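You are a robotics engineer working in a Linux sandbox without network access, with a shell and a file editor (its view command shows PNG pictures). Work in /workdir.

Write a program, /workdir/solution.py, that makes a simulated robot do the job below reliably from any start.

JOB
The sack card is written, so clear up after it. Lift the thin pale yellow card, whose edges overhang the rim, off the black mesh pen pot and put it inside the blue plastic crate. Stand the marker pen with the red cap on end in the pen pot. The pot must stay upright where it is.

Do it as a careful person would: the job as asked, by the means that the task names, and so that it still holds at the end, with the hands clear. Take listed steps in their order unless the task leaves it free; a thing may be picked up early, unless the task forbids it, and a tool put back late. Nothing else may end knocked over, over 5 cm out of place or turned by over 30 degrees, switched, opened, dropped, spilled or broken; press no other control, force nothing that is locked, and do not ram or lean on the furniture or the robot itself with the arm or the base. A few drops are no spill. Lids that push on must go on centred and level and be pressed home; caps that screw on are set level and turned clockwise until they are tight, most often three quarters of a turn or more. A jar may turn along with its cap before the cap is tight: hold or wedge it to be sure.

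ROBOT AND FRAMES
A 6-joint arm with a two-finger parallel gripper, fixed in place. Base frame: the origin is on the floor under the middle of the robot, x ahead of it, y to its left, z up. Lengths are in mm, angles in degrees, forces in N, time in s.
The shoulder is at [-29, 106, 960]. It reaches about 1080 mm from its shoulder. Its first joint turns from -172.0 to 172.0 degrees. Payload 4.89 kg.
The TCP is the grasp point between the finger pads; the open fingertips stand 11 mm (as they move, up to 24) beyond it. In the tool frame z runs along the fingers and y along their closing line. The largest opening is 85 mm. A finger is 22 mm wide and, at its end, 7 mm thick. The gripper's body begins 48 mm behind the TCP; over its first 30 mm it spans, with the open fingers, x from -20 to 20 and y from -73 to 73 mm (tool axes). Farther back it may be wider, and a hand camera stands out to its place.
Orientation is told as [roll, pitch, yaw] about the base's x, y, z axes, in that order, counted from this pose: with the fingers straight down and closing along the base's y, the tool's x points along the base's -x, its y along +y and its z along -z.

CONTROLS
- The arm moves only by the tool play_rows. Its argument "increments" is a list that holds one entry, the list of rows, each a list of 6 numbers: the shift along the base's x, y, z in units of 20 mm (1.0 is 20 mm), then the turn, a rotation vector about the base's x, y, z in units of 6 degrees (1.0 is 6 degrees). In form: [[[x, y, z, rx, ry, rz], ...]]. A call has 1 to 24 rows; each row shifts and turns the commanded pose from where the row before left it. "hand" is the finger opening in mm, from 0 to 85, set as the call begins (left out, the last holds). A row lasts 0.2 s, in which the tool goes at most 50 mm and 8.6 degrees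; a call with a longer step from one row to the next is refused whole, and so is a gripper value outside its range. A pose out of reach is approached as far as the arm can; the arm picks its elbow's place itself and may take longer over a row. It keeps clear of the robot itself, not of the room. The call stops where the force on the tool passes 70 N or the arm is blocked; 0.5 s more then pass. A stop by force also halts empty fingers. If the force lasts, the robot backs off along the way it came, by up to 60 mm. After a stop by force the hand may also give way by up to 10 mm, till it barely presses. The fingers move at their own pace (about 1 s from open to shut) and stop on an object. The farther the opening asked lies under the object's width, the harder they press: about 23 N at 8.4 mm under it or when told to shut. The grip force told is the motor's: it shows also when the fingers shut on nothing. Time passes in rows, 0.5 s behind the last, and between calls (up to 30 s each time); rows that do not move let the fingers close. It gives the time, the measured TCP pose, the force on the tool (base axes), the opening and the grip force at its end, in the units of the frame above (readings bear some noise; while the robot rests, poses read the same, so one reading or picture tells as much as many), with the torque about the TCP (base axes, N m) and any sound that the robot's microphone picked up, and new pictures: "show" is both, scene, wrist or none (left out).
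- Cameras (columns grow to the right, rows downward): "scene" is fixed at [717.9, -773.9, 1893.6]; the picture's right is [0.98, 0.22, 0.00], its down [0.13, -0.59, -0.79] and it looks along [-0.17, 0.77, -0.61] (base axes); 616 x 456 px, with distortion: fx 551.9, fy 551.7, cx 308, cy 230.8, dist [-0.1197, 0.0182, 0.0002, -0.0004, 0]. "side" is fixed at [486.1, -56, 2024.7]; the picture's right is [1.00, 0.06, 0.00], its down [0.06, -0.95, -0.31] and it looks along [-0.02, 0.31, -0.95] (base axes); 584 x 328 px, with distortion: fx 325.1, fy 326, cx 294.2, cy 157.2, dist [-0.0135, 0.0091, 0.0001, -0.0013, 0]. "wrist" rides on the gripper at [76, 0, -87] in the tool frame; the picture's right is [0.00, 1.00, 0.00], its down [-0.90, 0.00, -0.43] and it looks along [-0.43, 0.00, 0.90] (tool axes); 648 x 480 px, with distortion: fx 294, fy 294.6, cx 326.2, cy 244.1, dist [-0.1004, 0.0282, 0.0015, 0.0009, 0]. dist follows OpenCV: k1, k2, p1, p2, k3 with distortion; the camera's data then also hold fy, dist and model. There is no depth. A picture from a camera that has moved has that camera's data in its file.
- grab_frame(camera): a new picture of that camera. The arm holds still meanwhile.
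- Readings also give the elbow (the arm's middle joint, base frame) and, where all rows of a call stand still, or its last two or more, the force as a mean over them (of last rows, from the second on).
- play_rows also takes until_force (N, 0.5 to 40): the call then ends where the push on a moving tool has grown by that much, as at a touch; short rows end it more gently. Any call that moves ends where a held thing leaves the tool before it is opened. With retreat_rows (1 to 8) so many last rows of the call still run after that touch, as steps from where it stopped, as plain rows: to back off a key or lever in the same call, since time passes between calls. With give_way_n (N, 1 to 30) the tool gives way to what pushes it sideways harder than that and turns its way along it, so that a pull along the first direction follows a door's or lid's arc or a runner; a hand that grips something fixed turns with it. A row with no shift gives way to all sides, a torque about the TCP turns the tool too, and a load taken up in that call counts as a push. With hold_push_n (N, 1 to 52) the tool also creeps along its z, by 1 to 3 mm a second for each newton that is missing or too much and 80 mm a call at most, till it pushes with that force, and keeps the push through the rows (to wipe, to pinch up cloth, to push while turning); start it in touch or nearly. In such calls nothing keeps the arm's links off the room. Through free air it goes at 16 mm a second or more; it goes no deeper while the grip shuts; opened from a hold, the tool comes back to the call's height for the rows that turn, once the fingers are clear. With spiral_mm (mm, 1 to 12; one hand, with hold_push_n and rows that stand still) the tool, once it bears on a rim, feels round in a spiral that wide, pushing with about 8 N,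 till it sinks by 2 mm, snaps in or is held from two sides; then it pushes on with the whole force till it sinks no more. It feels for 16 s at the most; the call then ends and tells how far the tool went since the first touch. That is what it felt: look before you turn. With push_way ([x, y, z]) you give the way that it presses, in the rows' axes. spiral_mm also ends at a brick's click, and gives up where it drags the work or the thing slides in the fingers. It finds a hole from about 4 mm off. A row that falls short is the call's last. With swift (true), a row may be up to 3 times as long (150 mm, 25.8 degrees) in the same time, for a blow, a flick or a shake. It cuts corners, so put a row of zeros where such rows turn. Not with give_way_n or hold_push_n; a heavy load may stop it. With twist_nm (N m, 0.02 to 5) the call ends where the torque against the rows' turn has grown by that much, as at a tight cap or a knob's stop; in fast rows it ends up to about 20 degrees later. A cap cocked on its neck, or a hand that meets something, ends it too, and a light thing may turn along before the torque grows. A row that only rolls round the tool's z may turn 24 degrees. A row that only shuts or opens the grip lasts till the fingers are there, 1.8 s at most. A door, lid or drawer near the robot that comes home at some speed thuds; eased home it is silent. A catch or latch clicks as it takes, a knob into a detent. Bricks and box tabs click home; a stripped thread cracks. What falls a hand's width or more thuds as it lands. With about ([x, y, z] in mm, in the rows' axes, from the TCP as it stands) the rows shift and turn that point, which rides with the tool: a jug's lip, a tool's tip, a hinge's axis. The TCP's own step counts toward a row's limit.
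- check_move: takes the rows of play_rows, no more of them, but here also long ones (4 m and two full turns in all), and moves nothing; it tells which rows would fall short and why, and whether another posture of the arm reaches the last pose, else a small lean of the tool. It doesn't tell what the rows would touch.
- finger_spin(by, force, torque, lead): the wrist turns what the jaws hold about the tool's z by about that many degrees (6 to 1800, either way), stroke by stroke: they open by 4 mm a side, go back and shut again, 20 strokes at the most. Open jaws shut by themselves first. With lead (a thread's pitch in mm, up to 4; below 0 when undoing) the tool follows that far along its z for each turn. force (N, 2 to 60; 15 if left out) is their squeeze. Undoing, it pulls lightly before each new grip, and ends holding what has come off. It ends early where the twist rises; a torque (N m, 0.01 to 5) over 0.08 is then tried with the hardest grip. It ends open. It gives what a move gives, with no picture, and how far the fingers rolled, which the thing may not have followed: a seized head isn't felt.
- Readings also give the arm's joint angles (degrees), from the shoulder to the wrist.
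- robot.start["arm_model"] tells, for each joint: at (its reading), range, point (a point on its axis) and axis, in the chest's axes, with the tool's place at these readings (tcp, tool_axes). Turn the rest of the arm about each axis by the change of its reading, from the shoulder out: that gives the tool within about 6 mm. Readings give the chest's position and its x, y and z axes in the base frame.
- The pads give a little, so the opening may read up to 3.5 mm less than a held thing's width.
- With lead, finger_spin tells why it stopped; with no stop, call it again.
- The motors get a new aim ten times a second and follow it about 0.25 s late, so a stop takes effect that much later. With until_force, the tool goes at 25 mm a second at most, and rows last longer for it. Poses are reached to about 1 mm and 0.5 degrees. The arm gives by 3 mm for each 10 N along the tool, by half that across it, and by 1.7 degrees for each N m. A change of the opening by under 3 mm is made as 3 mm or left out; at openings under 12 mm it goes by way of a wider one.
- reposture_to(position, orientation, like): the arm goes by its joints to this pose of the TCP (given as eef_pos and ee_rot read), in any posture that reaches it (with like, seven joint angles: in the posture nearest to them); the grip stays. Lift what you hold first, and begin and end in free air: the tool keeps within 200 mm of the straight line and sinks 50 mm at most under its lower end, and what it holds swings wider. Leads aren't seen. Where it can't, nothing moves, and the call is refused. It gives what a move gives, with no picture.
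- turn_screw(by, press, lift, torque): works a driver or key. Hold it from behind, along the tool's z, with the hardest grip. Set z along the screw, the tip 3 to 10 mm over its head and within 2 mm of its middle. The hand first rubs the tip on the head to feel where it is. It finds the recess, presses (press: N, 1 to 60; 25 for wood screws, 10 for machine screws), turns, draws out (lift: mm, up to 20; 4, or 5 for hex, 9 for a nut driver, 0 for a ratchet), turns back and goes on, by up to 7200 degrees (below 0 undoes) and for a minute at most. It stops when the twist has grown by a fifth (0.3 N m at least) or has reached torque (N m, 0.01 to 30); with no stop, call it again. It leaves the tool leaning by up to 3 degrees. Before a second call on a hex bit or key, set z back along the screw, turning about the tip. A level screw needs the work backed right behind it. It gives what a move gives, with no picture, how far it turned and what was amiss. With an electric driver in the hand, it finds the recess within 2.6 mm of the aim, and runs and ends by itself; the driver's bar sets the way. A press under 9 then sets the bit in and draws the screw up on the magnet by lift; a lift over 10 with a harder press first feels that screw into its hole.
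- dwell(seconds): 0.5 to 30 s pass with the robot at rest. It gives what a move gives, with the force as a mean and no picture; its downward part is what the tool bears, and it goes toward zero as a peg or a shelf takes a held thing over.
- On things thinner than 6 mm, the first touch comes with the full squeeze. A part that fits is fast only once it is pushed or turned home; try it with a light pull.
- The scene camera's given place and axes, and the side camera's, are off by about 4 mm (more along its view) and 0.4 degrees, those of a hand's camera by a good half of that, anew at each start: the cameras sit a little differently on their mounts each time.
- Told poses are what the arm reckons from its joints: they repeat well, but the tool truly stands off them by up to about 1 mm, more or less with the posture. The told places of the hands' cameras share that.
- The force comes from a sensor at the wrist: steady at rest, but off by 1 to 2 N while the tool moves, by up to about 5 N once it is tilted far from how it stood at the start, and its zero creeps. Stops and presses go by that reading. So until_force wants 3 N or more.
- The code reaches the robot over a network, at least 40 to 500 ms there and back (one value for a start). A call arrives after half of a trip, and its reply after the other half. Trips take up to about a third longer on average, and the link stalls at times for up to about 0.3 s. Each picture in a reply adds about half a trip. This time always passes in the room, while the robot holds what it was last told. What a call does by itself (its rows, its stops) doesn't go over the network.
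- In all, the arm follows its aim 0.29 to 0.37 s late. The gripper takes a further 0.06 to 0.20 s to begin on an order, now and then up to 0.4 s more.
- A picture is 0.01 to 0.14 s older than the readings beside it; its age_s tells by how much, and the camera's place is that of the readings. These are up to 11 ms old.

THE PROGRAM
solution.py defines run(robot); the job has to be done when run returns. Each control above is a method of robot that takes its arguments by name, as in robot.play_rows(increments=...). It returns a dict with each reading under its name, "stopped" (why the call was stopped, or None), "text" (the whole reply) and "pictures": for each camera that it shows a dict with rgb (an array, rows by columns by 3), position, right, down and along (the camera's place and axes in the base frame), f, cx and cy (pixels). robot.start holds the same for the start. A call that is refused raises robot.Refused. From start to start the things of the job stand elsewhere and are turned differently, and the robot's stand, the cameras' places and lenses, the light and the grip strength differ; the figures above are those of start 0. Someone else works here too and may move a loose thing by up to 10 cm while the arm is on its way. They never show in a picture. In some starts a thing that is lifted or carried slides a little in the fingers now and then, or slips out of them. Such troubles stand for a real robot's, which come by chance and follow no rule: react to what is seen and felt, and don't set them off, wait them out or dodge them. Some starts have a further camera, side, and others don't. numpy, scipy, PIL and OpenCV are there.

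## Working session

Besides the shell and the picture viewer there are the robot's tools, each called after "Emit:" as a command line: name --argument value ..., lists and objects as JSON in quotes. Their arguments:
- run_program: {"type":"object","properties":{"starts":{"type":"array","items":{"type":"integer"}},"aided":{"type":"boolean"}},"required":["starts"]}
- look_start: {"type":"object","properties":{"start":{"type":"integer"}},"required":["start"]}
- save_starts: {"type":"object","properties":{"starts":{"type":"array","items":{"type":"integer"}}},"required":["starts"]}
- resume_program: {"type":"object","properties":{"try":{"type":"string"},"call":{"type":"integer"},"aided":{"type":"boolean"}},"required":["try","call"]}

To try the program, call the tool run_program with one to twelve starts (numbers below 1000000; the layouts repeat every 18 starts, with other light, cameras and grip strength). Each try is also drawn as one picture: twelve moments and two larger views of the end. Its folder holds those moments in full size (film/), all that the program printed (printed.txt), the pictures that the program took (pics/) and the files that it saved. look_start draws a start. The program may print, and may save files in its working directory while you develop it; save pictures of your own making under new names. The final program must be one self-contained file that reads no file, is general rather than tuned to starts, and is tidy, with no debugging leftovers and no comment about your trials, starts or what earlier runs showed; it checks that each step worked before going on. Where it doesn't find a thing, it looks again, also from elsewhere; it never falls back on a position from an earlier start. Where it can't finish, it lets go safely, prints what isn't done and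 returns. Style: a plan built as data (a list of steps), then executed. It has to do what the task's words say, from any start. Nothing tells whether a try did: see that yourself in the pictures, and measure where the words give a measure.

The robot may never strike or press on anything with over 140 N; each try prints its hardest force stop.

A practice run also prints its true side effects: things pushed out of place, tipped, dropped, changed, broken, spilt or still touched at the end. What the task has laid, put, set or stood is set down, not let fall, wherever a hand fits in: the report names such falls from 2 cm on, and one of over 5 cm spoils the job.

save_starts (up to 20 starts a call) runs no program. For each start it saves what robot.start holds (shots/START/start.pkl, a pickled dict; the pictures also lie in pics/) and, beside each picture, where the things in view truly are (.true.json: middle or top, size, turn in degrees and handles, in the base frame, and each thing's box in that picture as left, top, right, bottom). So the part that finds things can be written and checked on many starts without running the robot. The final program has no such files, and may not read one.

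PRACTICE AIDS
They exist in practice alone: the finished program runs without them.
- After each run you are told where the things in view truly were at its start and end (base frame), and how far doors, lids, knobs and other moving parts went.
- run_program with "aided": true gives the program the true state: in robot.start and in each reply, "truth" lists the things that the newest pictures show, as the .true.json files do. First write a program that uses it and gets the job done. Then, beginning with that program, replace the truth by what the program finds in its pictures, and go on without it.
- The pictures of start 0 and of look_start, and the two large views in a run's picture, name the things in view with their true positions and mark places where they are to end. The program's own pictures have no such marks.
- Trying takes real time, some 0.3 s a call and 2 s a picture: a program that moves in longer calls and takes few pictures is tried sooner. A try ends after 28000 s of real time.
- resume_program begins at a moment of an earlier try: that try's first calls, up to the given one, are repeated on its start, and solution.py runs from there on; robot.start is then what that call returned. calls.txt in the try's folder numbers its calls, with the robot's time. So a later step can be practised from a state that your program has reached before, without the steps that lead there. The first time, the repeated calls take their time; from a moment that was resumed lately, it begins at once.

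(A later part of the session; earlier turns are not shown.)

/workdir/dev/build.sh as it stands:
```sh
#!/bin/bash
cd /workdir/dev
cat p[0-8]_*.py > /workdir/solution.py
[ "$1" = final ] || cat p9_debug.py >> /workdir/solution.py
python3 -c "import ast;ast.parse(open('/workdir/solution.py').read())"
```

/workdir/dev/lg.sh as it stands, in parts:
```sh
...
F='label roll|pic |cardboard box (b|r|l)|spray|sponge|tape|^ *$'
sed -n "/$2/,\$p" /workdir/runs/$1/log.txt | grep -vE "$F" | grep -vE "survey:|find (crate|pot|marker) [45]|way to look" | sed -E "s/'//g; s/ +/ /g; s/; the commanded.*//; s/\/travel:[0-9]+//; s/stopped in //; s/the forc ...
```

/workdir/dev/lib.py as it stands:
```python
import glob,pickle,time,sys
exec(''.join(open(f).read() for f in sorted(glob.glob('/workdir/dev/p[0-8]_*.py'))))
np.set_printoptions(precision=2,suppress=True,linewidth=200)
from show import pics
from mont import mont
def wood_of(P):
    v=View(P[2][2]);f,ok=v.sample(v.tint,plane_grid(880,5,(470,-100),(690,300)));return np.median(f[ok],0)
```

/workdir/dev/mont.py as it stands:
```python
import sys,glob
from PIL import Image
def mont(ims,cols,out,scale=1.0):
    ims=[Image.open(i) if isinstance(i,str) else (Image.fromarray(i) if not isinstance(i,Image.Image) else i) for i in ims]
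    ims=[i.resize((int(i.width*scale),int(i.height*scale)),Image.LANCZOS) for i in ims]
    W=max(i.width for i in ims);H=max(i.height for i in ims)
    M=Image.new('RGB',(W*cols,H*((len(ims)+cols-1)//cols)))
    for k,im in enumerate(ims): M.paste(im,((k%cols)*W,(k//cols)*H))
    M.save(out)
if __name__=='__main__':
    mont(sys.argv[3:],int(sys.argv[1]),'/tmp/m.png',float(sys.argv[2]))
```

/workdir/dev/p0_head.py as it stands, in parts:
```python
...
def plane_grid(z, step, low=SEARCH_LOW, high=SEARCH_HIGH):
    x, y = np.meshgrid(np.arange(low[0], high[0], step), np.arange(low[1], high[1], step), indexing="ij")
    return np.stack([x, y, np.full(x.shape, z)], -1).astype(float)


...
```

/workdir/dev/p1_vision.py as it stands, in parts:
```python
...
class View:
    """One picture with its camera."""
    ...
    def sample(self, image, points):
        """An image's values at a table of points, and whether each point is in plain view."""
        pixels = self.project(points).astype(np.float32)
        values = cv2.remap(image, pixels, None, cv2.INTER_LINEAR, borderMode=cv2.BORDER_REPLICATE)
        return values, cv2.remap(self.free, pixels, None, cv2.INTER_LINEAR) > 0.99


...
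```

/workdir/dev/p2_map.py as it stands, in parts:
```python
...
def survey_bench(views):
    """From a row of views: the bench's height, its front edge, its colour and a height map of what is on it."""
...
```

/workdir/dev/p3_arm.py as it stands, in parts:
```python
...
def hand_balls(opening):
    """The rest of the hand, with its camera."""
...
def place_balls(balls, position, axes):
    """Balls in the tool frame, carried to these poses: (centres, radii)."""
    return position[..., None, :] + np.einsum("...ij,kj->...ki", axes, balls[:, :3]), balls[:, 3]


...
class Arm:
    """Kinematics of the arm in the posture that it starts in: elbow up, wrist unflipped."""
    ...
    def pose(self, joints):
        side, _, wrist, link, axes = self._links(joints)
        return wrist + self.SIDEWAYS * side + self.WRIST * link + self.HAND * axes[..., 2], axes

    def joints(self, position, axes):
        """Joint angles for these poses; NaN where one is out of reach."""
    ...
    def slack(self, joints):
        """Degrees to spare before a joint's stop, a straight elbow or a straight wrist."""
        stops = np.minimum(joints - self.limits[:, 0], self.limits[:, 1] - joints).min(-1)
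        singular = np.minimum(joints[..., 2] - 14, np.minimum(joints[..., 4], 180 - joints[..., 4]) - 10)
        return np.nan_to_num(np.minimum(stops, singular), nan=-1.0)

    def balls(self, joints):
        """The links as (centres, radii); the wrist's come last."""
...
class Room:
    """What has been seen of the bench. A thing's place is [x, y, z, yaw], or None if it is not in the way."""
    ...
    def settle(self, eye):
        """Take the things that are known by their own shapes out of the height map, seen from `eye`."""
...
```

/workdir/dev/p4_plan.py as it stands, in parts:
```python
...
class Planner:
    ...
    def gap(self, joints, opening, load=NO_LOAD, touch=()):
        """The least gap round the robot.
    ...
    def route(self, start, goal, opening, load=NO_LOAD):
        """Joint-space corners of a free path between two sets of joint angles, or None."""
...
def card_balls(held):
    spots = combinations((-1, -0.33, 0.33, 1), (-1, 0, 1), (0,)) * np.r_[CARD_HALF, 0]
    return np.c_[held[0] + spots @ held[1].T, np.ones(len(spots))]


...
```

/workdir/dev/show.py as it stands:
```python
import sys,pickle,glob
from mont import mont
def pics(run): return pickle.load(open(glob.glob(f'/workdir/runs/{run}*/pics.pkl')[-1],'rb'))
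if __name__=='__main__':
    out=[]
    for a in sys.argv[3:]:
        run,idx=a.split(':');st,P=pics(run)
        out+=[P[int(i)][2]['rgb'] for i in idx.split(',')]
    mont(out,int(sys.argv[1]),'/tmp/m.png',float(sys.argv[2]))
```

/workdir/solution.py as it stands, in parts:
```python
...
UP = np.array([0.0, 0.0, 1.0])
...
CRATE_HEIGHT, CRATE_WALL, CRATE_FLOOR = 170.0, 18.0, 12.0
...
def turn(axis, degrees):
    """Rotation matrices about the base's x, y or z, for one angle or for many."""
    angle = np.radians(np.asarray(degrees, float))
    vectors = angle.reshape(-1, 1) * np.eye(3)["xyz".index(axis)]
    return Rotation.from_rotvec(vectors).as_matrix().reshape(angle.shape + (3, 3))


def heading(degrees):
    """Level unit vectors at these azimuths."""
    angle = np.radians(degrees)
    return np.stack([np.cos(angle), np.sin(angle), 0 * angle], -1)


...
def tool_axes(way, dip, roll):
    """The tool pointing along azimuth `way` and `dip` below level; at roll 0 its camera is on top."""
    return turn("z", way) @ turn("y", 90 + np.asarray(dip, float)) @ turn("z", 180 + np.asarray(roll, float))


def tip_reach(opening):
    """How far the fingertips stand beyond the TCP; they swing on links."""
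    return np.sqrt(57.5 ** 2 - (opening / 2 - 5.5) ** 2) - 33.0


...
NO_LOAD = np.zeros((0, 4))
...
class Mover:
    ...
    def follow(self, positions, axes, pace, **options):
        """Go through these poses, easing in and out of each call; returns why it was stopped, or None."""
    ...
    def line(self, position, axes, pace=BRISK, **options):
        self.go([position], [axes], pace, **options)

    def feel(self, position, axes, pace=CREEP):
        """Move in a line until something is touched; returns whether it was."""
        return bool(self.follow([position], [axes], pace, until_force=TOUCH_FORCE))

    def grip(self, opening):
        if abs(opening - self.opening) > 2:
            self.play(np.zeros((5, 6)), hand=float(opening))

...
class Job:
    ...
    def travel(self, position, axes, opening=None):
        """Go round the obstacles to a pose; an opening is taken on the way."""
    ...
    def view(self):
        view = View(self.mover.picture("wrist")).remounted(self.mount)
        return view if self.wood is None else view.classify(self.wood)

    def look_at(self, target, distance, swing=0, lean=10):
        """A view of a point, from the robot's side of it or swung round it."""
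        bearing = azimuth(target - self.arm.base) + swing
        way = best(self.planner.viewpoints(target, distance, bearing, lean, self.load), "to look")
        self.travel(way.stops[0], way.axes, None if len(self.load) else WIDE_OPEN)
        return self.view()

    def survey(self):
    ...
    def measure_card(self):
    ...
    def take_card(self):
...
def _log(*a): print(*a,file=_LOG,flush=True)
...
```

```bash
cd /workdir/dev && cat > t_map2.py <<'EOF'
from lib import *
out=[]
for run,k in (('008_start8',0),('008_start14',2),('008_start13',2),('008_start11',0)):
    st,P=pics(run);S=[p for p in P if p[0].startswith('survey') and '/view' in p[0]]
    V=[View(p[2]) for p in S[4*k:4*k+4]]
    b,front,w,h=survey_bench(V);print(run,b,front)
    im=cv2.resize(cv2.applyColorMap(np.clip((h-850)/320*255,0,255).astype(np.uint8),cv2.COLORMAP_TURBO)[...,::-1],None,fx=4,fy=4,interpolation=cv2.INTER_NEAREST)
    bx={'8':(692,150),'14':(792,100),'13':(692,150),'11':(742,100)}[run.split('start')[1]]
    px=lambda x,y:(int((y+600)/10*4+2),int((x-250)/10*4+2))
    cv2.rectangle(im,px(bx[0]-4,bx[1]-120),px(bx[0]+175,bx[1]+120),(255,255,255),1)
    out.append(im)
mont(out,2,'/tmp/m.png')
EOF
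python3 t_map2.py; grep -n "box" /workdir/runs/008_start8/log.txt | head -5
```

```text
008_start8 880.5636346264093 384.0
008_start14 880.0 480.0
008_start13 880.0 380.0
008_start11 879.4353357566481 432.0
76:      TRUTH cardboard box [800. 152. 961. -98.   0.]
```

View /tmp/m.png

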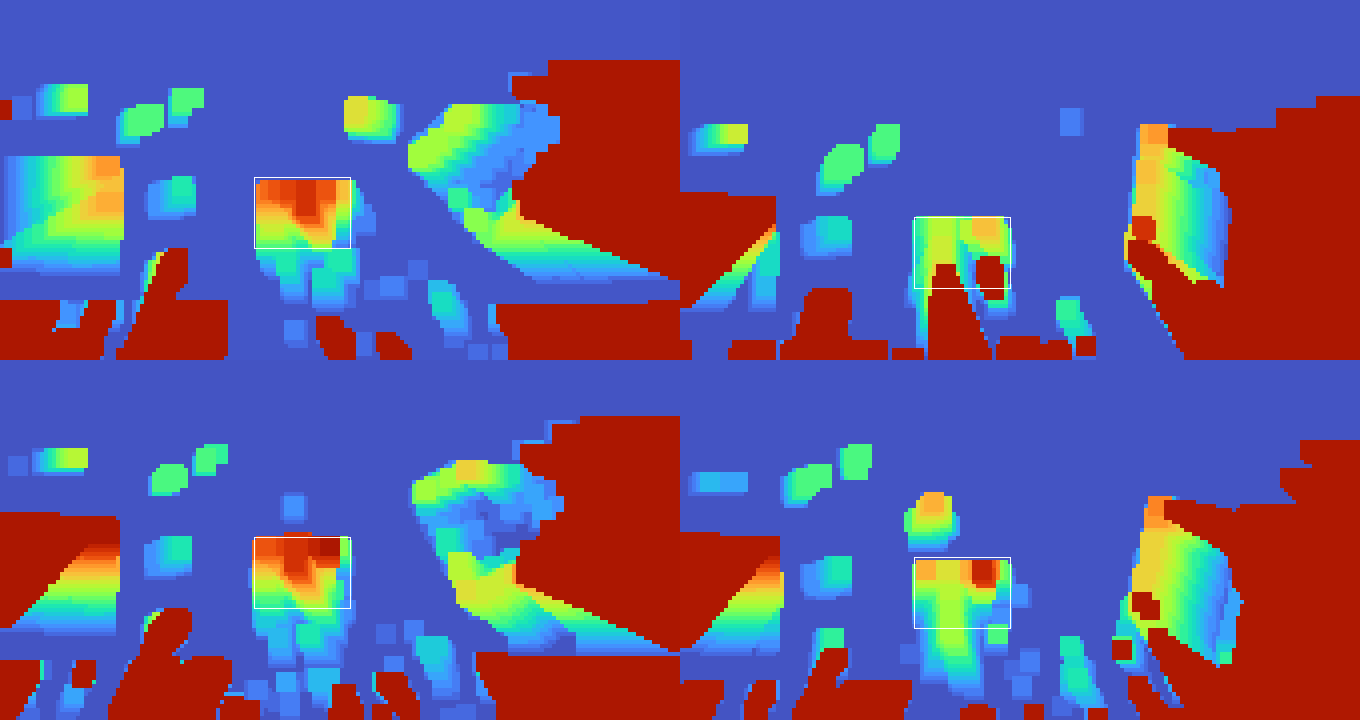

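View /workdir/runs/008_start8/film.png

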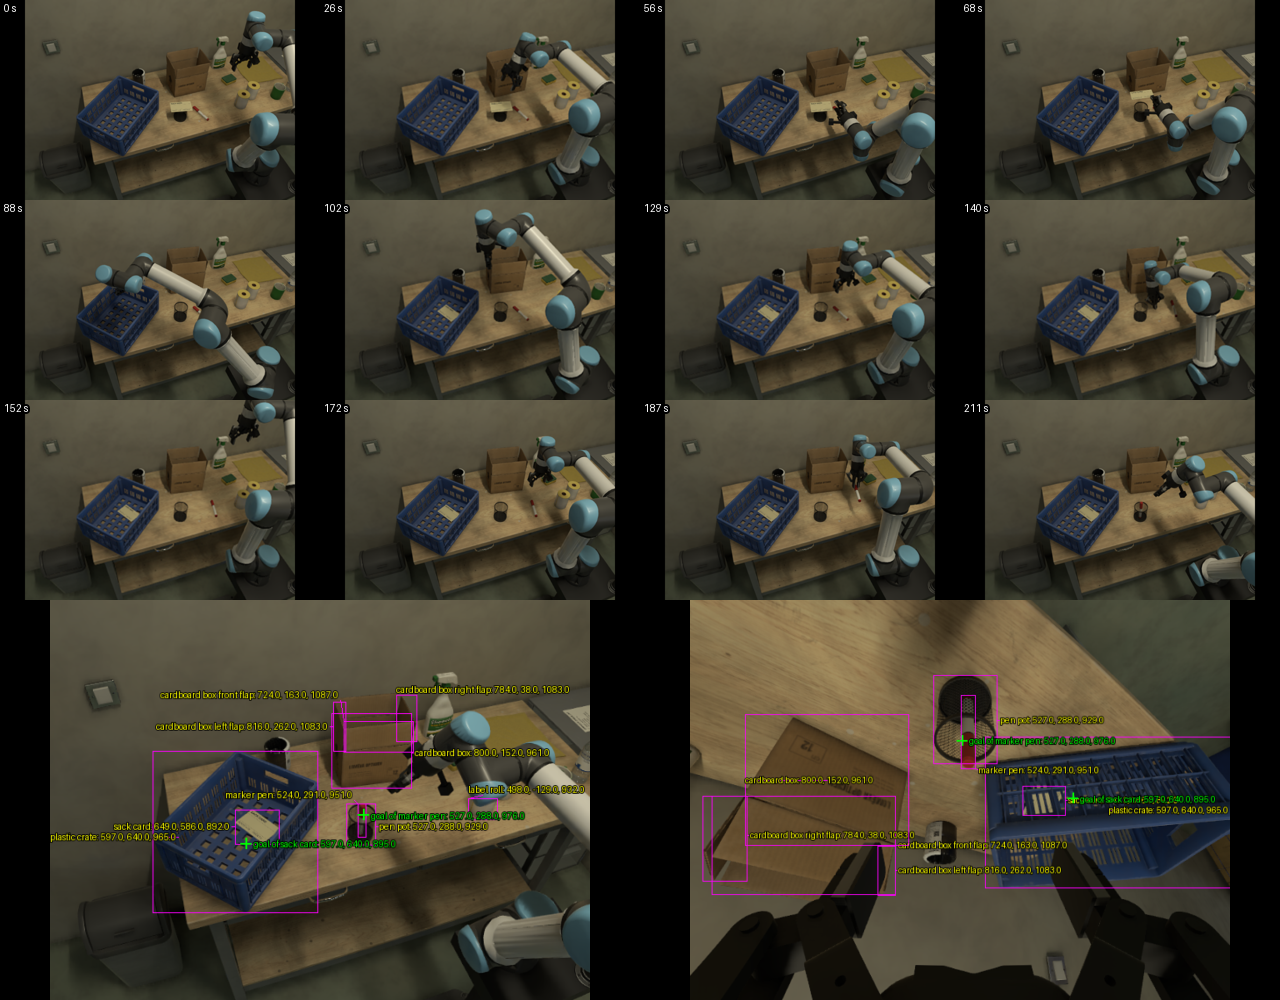

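```bash
cd /workdir/dev && cat > t_rt.py <<'EOF'
from lib import *
st,P=pics('008_start8');arm=Arm(st)
for i,p in enumerate(P[:18]): print(i,p[0],p[1],p[4],arm.joints(p[4],p[5]).round())
V=[View(p[2]) for p in P[:4]];b,front,w,h=survey_bench(V);room=Room(880.,front,h)
room.crate=np.array([597,640,880,132.]);room.pot=np.array([527,288,880,0.]);room.card=np.array([527,288,978,-102.]);room.settle(np.array([430,260,1470.]));room.card=None
a,b=[arm.joints(p[4],p[5]) for p in (P[12],P[14])]
held=(np.array([43.5,0,61.5]),np.array([[1,0,0],[0,0,1],[0,-1,0.]]))
c=Planner(arm,room).route(a,b,0,card_balls(held));print(np.round(c))
def dbox(p): return np.linalg.norm(np.maximum(np.abs(p-[778,150,1002])-[90,120,123],0),axis=-1)
for q in np.concatenate([np.linspace(x,y,12) for x,y in zip(c,c[1:])]):
    pos,ax=arm.pose(q);C,R=arm.balls(q);H,r=place_balls(hand_balls(0),pos,ax)
    print(pos.round(),(dbox(C)-R).min().round(),(dbox(C)-R).argmin(),(dbox(H)-r).min().round(),Planner(arm,room).gap(q[None],0).round(),arm.slack(q).round())
mont([P[i][2]['rgb'] for i in (13,15)],2,'/tmp/m.png')
EOF
python3 t_rt.py
```

```text
0 survey:925/view:911 wrist [ 513.   259.7 1390. ] [16. 11. 40. 56. 92. 16.]
1 survey:925/view:911 wrist [ 513.1  130.2 1389.8] [-1.  3. 50. 57. 90. -1.]
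2 survey:925/view:911 wrist [ 513.    -0.3 1390.5] [-18.  -0.  53.  58.  88. -18.]
3 survey:925/view:911 wrist [ 513.7 -129.6 1389.8] [-34.   3.  49.  56.  87. -34.]
4 survey:933/look_at:919 wrist [ 467.1  489.8 1372.8] [ 35.   6.  61.  97.  82. -13.]
5 measure_card:950/look_at:919 wrist [ 536.4  258.5 1144.5] [  5.   2.  89.  89.  70. -97.]
6 measure_card:950/look_at:919 wrist [ 502.   314.6 1144.4] [ 29.   2.  92. 102. 108.  66.]
7 measure_card:950/look_at:919 wrist [ 549.3  306.  1146.1] [ 19.  10.  79.  88.  90. -13.]
8 take_card:967/view:911 wrist [ 414.4  245.2 1079.7] [ 35.   5. 148. 228. 124.  98.]
9 take_card:967/view:911 scene [ 414.4  245.2 1079.7] [ 35.   5. 148. 228. 124.  98.]
10 take_card:971/view:911 wrist [414.2 245.6 990.7] [ 35.  28. 150. 253. 124.  98.]
11 take_card:971/view:911 scene [414.2 245.6 990.7] [ 35.  28. 150. 253. 124.  98.]
12 take_card:978/view:911 wrist [ 470.1  245.9 1089.8] [ 28.   7. 143. 227. 118.  96.]
13 take_card:978/view:911 scene [ 470.1  245.9 1089.8] [ 28.   7. 143. 227. 118.  96.]
14 lay_card:985/view:911 wrist [ 596.   582.  1162.3] [  48.   47.   27.   75.  127. -164.]
15 lay_card:985/view:911 scene [ 596.   582.  1162.3] [  48.   47.   27.   75.  127. -164.]
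16  scene [ 597.1  581.  1042.7] [  48.   45.   49.   95.  127. -164.]
17 survey:925/view:911 wrist [ 513.4  260.1 1390.4] [16. 11. 40. 56. 91. 16.]
[[  28.    7.  143.  227.  118.   96.]
 [  22.   10.   90.  203.   91.   27.]
 [  48.   47.   27.   75.  127. -164.]]
[ 470.  246. 1090.] 335.0 18 220.0 [74.] 21.0
[ 496.  264. 1115.] 310.0 18 195.0 [78.] 26.0
[ 519.  281. 1144.] 289.0 18 175.0 [81.] 30.0
[ 541.  297. 1174.] 272.0 18 158.0 [85.] 35.0
[ 561.  311. 1206.] 259.0 18 152.0 [88.] 40.0
[ 579.  324. 1241.] 240.0 12 158.0 [91.] 45.0
[ 595.  335. 1277.] 224.0 12 169.0 [95.] 50.0
[ 608.  345. 1314.] 212.0 12 183.0 [98.] 55.0
[ 618.  354. 1352.] 207.0 12 206.0 [101.] 60.0
[ 625.  361. 1391.] 208.0 12 236.0 [104.] 65.0
[ 630.  366. 1431.] 216.0 12 259.0 [107.] 68.0
[ 631.  371. 1471.] 229.0 12 278.0 [111.] 70.0
[ 631.  371. 1471.] 229.0 12 278.0 [111.] 70.0
[ 666.  402. 1445.] 224.0 12 251.0 [106.] 70.0
[ 692.  433. 1415.] 221.0 12 233.0 [99.] 64.0
[ 708.  463. 1381.] 220.0 12 223.0 [79.] 59.0
[ 716.  490. 1347.] 220.0 12 224.0 [65.] 53.0
[ 716.  515. 1312.] 225.0 12 235.0 [59.] 47.0
[ 708.  536. 1278.] 233.0 12 253.0 [62.] 41.0
[ 693.  553. 1247.] 246.0 12 278.0 [72.] 36.0
[ 674.  566. 1220.] 261.0 12 282.0 [76.] 30.0
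[ 650.  575. 1196.] 279.0 12 291.0 [71.] 24.0
[ 624.  580. 1177.] 299.0 12 303.0 [67.] 19.0
[ 596.  582. 1162.] 314.0 9 318.0 [62.] 11.0
```

View /tmp/m.png

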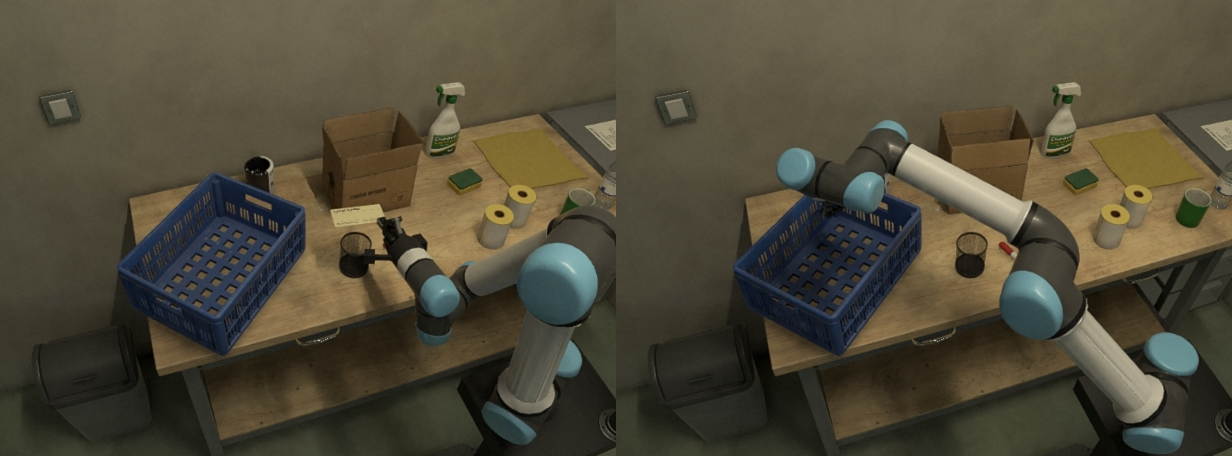

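```bash
cd /workdir/dev && cat > exp3.py <<'EOF'

def _run(robot):
    job=Job(robot); job.survey(); job.measure_card(); m=job.mover; room=job.room
    def press(point,axes,opening,shift,force,turn_by=0):
        tip=np.array(point,float)-tip_reach(opening)*axes[:,2]
        job.travel(tip+60*UP,axes,opening); m.line(tip+10*UP,axes,10); m.feel(tip-12*UP,axes)
        job.view()
        m.follow([m.position+shift],[turn('z',turn_by)@axes],6,hold_push_n=force,push_way=[0,0,-1])
        _log(m.reply['text'].replace('\n','|'))
        m.line(m.position+60*UP,m.axes,10); job.view()
    def mk():
        t=_T['marker pen']; return t[:3].copy(),t[3]
    room.marker=None
    c,y=mk(); press(c+10*UP,tool_axes(y+180,90,0),0,40*heading(y),4)
    c,y=mk(); press(c+10*UP,tool_axes(y+90,70,180),0,-45*heading(y+90),4)
    c,y=mk(); press(c-7*UP+26*heading(y+90),tool_axes(y+90,90,180),0,-40*heading(y+90),2)
    job.take_card()
    crate=room.crate; pot=room.pot
    # lay the card on the bench, for the test
    global CRATE_FLOOR
    import copy
    centre,ca=job.held
    for q in range(4):
        sl=ca@turn('z',90*q)
        if sl[2,0]>0.7: break
    axes=turn('z',0)@turn('y',50)@sl.T; half=38 if q%2 else 63.5
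    down=np.array([640,90,883.])-axes@(centre+half*sl[:,0])
    job.travel(down+100*UP,axes); m.line(down,axes,10); m.grip(44); job.load=NO_LOAD; m.line(down-[50,0,0],axes,5); m.line(down+[-50,0,100],axes)
    job.look_at(np.array([600,90,880.]),300)
    t=_T['sack card']; press(t[:3],tool_axes(0,90,180),0,np.array([-50,0,0.]),4)
    t=_T['sack card']; press(t[:3],tool_axes(0,90,180),30,np.array([-50,0,0.]),6,40)
    t=_T['sack card']; press(t[:3],tool_axes(30,70,180),0,np.array([0,30,0.]),4)
EOF
./build.sh; cat exp3.py >> ../solution.py
```

```text
(no output)
```

Emit:
run_program --starts '[0]' --aided true

```text
start 0: the program ran to its end; ended at 202 s after 82 calls; force stops 0; side effects: none; picture: runs/009_start0/film.png
truly, at the start (base frame, mm): sack card middle [538.0, 237.0, 978.0], turned 67.0 degrees; plastic crate middle [649.0, 490.0, 965.0], turned -180.0 degrees; marker pen middle [507.0, -21.0, 889.0], turned 121.0 degrees; pen pot middle [538.0, 237.0, 929.0], turned 67.0 degrees
truly, at the end (base frame, mm): sack card middle [534.0, 108.0, 880.0], turned 118.0 degrees; plastic crate middle [649.0, 490.0, 965.0], turned -180.0 degrees; marker pen middle [518.0, 34.0, 888.0], turned 119.0 degrees; pen pot middle [538.0, 237.0, 929.0], turned 67.0 degrees; cardboard box front flap middle [742.0, 100.0, 1087.0], turned to 6.0 degrees (shut -90.0, open 60.0); label roll middle [497.0, -150.0, 932.0], turned 0.0 degrees; cardboard box middle [828.0, 100.0, 961.0], turned -90.0 degrees; cardboard box left flap middle [828.0, 217.0, 1083.0], turned to 7.0 degrees (shut -90.0, open 60.0); cardboard box right flap middle [828.0, -16.0, 1083.0], turned to 5.0 degrees (shut -90.0, open 60.0); label roll middle [547.0,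 -260.0, 932.0], turned 0.0 degrees; cardboard box back flap middle [913.0, 100.0, 1088.0], turned to 4.0 degrees (shut -90.0, open 60.0); sponge middle [778.0, -220.0, 896.0]
truly, parts that move: cardboard box front flap turns from -90 (shut) to 60 (open) degrees: 6 at the start, 6 to 6 on the way, 6 at the end; cardboard box left flap turns from -90 (shut) to 60 (open) degrees: 7 at the start, 7 to 7 on the way, 7 at the end; cardboard box right flap turns from -90 (shut) to 60 (open) degrees: 5 at the start, 5 to 5 on the way, 5 at the end; cardboard box back flap turns from -90 (shut) to 60 (open) degrees: 4 at the start, 4 to 4 on the way, 4 at the end; left supplies bench drawer slides from 0 (shut) to 385 (open) mm: 0 at the start, 0 to 0 on the way, 0 at the end; spray bottle trigger turns from 0 (shut) to 20 (open) degrees: -0 at the start, -0 to -0 on the way, -0 at the end
```

```bash
cd /workdir && sed -n '/calibrate/,$p' runs/009_start0/log.txt | grep -vE "pic |HELD|label|cardboard|take_card|sponge|spray" | sed -E "s/'//g; s/ +/ /g; s/; the commanded.*//; s/stopped in //; s/the force on the tool changed.*/touch/; s/\{\} //; s/TRUTH/T/; s/^clock.*chest axes[^|]*//" | cut -c1-210
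```

```text
 calibrate [[538.0, 236.2, 978.7, 66.6], [536.6, 239.3, 977.2, 66.5], [535.9, 237.2, 978.2, 66.6]] [0.04, 1.57, 0.6, 0.07, -0.01, -0.0] [537.7 238.2 978.7 66.6]
 48.4 travel:908 22 {hand: 0} [507.1 -20.7 983.4] w 0.0 F [0.1, 0.2, 0.3] g 19.0 
 50.9 7 [507.2 -20.6 933.5] w 0.0 F [-0.8, -0.1, -0.6] g 18.9 
 53.8 16 {until_force: 4.0} [507.2 -20.8 920.8] w 0.0 F [0.3, -0.5, 0.9] g 18.3 row 11: touch
 57.0 8 {hold_push_n: 4, push_way: [0, 0, -1]} [487. 13. 920.8] w 0.0 F [0.0, -1.2, 3.1] g 19.0 
 T marker pen [487. 12. 889. 120. 0.]

 59.7 8 [486.7 13.2 979.4] w 0.0 F [-0.6, 0.2, -0.4] g 18.5 
 65.5 travel:908 21 {hand: 0} [488.2 13.4 978.5] w 0.0 F [-0.4, -0.1, -1.3] g 18.3 
 70.9 travel:908 21 {hand: 0} [491.9 14.4 979.9] w 0.0 F [-0.3, 0.0, -0.9] g 18.8 
 76.2 travel:908 21 {hand: 0} [493.1 16.5 981.5] w 0.0 F [-0.5, -0.2, -0.5] g 18.8 
 78.6 6 [494. 16.6 931.9] w 0.0 F [-1.0, 0.7, 0.1] g 18.6 
 81.6 16 {until_force: 4.0} [495.1 16.3 919. ] w 0.0 F [-0.5, 0.6, -0.1] g 13.6 row 11: touch
 T marker pen [487. 12. 889. 120. 1.]
 85.1 9 {hold_push_n: 4, push_way: [0, 0, -1]} [533.2 38.6 910.1] w 0.0 F [-0.7, 0.6, -0.3] g 18.2 
 T marker pen [492. 15. 888. 120. 36.]

 87.7 8 [533.2 38.5 969.7] w 0.0 F [-0.4, 0.6, -1.2] g 19.3 
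 90.5 travel:908 6 {hand: 0} [469.8 2.1 965.2] w 0.0 F [-0.3, 0.4, -0.7] g 18.8 
 92.7 6 [469.3 1.9 915.4] w 0.0 F [0.0, 0.0, 0.2] g 18.6 
 95.7 16 {until_force: 4.0} [469.3 1.8 904. ] w 0.0 F [0.2, -0.2, 0.5] g 18.6 row 10: touch
 98.8 8 {hold_push_n: 2, push_way: [0, 0, -1]} [503.6 22.3 903.8] w 0.0 F [-1.9, -1.5, 2.6] g 18.9 
 T marker pen [521. 33. 888. 122. 57.]

 101.5 8 [503.7 21.8 963.8] w 0.0 F [-0.5, 0.3, 0.0] g 18.7 
 T marker pen [521. 33. 888. 122. 54.]
 way to pinch the card 16 cost 5.9 az -5 dip 11 ((38, 13), Way(cost=np.float64(2.9970559
 find card 1 [538.8 237.2 978.7 66.9] score 0.99 0.1s
 T sack card [542. 237. 988. 68. 12.]
 T sack card [ 541. 237. 1078. 68. 12.]
 135.3 travel:908 13 [ 585.7 34.3 1047.8] w 0.4 F [0.0, -2.5, -0.2] g 15.2 
 T sack card [ 619. 92. 1008. 91. 50.]
 138.8 12 [585.6 34. 948.6] w 0.7 F [-0.8, -1.8, 2.6] g 15.8 
 T sack card [620. 91. 909. 91. 48.]
 141.5 5 {hand: 44.0} [585.6 34.2 947.4] w 43.9 F [0.1, -2.4, -0.2] g 0.0 
 T sack card [614. 89. 880. 95. 0.]
 144.8 11 [536.2 34.6 947.2] w 43.9 F [0.1, -2.2, -0.2] g 0.1 
 146.9 5 [ 535.8 33.9 1047.6] w 43.9 F [0.2, -2.4, -0.6] g 0.0 
 way to look 221 cost 0.0 az 9 dip 80 (111, 61)
 152.6 look_at:918/travel:908 23 {hand: 85.0} [ 580.4 86.2 1086.9] w 85.3 F [-0.6, -0.2, 0.1] g 0.1 
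 155.4 travel:908 6 {hand: 0} [613.7 88.9 964.2] w 0.0 F [-1.0, 0.2, -0.1] g 17.8 
 157.7 6 [613.9 89. 913.9] w 0.0 F [-0.2, -0.4, -0.2] g 18.3 
 160.5 16 {until_force: 4.0} [613.8 89.1 904.6] w 0.0 F [0.3, -0.2, 0.2] g 12.6 row 10: touch
 164.0 10 {hold_push_n: 4, push_way: [0, 0, -1]} [564.2 89.2 904.3] w 0.0 F [-0.3, -0.3, 5.4] g 13.4 
 T sack card [577. 89. 880. 96. 0.]

 166.7 8 [563.9 89.4 962.6] w 0.0 F [-0.4, 0.0, -0.4] g 18.2 
 168.9 travel:908 3 {hand: 30} [577.2 88.9 963.4] w 29.9 F [-0.5, -0.2, -0.3] g 0.1 
 171.2 6 [576.9 88.8 914. ] w 29.9 F [-0.1, 0.1, -0.3] g 0.0 
 173.9 16 {until_force: 4.0} [577.2 88.6 903.9] w 29.9 F [0.4, -0.1, 0.7] g 0.0 row 9: touch
 179.9 22 {hold_push_n: 6, push_way: [0, 0, -1]} [553.4 88.5 903.9] w 29.9 F [1.5, 0.4, 6.8] g 0.9 
 T sack card [556. 88. 880. 106. 0.]
 185.3 22 {hold_push_n: 6, push_way: [0, 0, -1]} [527.3 88.9 903.9] w 30.2 F [2.7, -0.2, 5.7] g 1.4 
 T sack card [533. 88. 880. 117. 0.]
 T marker pen [517. 32. 888. 119. 53.]

 188.0 8 [526.1 88.7 961.1] w 29.9 F [-0.4, -0.9, -0.9] g 0.1 
 T sack card [532. 88. 880. 117. 0.]
 T marker pen [517. 32. 888. 119. 52.]
 190.7 travel:908 6 {hand: 0} [524.4 84.2 963.1] w 0.0 F [0.1, -0.9, -0.5] g 18.4 
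 193.2 7 [524.5 83.9 912.7] w 0.0 F [0.2, -0.9, 0.7] g 18.5 
 195.5 16 {until_force: 4.0} [524.6 83.9 906.7] w 0.0 F [0.0, -0.7, 1.1] g 13.3 row 7: touch
 198.6 7 {hold_push_n: 4, push_way: [0, 0, -1]} [524.7 113.5 906.7] w 0.0 F [0.7, -2.7, 2.8] g 13.0 
 T sack card [534. 107. 880. 118. 0.]
 T marker pen [518. 34. 888. 119. 54.]

 201.2 8 [524.7 113.6 966. ] w 0.0 F [0.0, -0.9, 0.2] g 19.0 
 T sack card [534. 108. 880. 118. 0.]
```

```bash
cd /workdir/dev && cat > t_stand.py <<'EOF'
from lib import *
out=[]
for run in ('007_start0','008_start8'):
    st,P=pics(run)
    for pic in (st['pictures']['scene'],st['pictures']['side']):
        v=View(pic,False);g=plane_grid(797,2,(-300,-400),(600,400));im,ok=v.sample(v.rgb,g)
        im=(255*(np.clip(im,0,255)/255)**0.6*ok[...,None]).astype(np.uint8)
        for x in range(-300,600,100): im[(x+300)//2,::4]=[255,0,0] if x else [0,255,0]
        for y in range(-400,400,100): im[::4,(y+400)//2]=[255,0,0] if y else [0,255,0]
        out.append(im)
mont(out,4,'/tmp/m.png')
print(st['arm_model']['range'],st['arm_model']['point'][0])
EOF
python3 t_stand.py
```

```text
[[-170.0, 170.0], [-95.0, 112.0], [0.0, 0.0], [2.0, 164.0], [-66.0, 273.0], [-170.0, 170.0], [-175.0, 175.0]] [60.0, 0.0, 0.0]
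```

View /tmp/m.png

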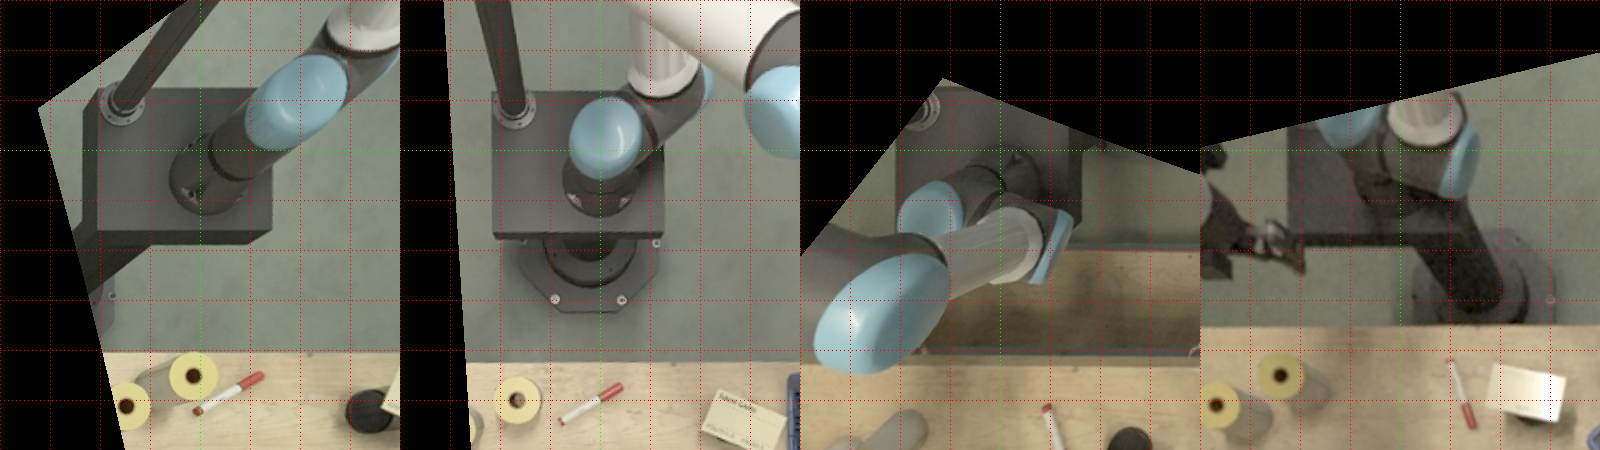

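```bash
cd /workdir/dev && cat > held.py <<'EOF'
import glob,re,sys,numpy as np
for f in sorted(sum([glob.glob(f'/workdir/runs/{a}*/log.txt') for a in sys.argv[1:]],[])):
    runs=[];cur=None;w=0;out=[]
    for l in open(f):
        m=re.search(r' w ([\d.]+) ',l)
        if m:
            w=float(m[1])
            if w==0 or w>25: cur=None
        if 'HELD' in l and 0<w<25:
            v=np.array(re.findall(r'-?\d+\.\d*',l),float)
            if cur is None: cur=[];runs.append((l.split()[1],w,cur))
            cur.append(v)
    print(f.split('/')[-2],[(n,w,np.round(c[-1]-c[0]).tolist()) for n,w,c in runs])
EOF
python3 held.py 008
```

```text
008_start10 [('sack', 0.4, [0.0, 0.0, 4.0]), ('marker', 20.0, [-0.0, -0.0, -0.0])]
008_start11 [('sack', 0.3, [0.0, 1.0, -0.0])]
008_start12 [('sack', 0.3, [-1.0, 1.0, 0.0]), ('marker', 17.7, [0.0, -0.0, 0.0])]
008_start13 [('sack', 0.4, [0.0, 0.0, 0.0]), ('sack', 0.4, [-2.0, 0.0, 5.0])]
008_start14 [('sack', 0.5, [-3.0, 1.0, 4.0]), ('marker', 20.0, [0.0, 0.0, 0.0]), ('marker', 20.5, [0.0, -0.0, 0.0])]
008_start5 [('sack', 0.3, [1.0, -0.0, 0.0]), ('marker', 20.4, [-0.0, 0.0, -0.0])]
008_start6 [('sack', 0.3, [1.0, -0.0, 0.0]), ('marker', 20.1, [-0.0, -1.0, -0.0])]
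008_start7 [('sack', 0.3, [0.0, -1.0, 1.0]), ('marker', 20.3, [1.0, 0.0, -1.0])]
008_start8 [('sack', 0.4, [0.0, 1.0, -0.0]), ('marker', 18.4, [0.0, -1.0, -1.0])]
008_start9 [('sack', 0.4, [-1.0, -1.0, 2.0]), ('marker', 19.9, [-0.0, -1.0, -2.0])]
```

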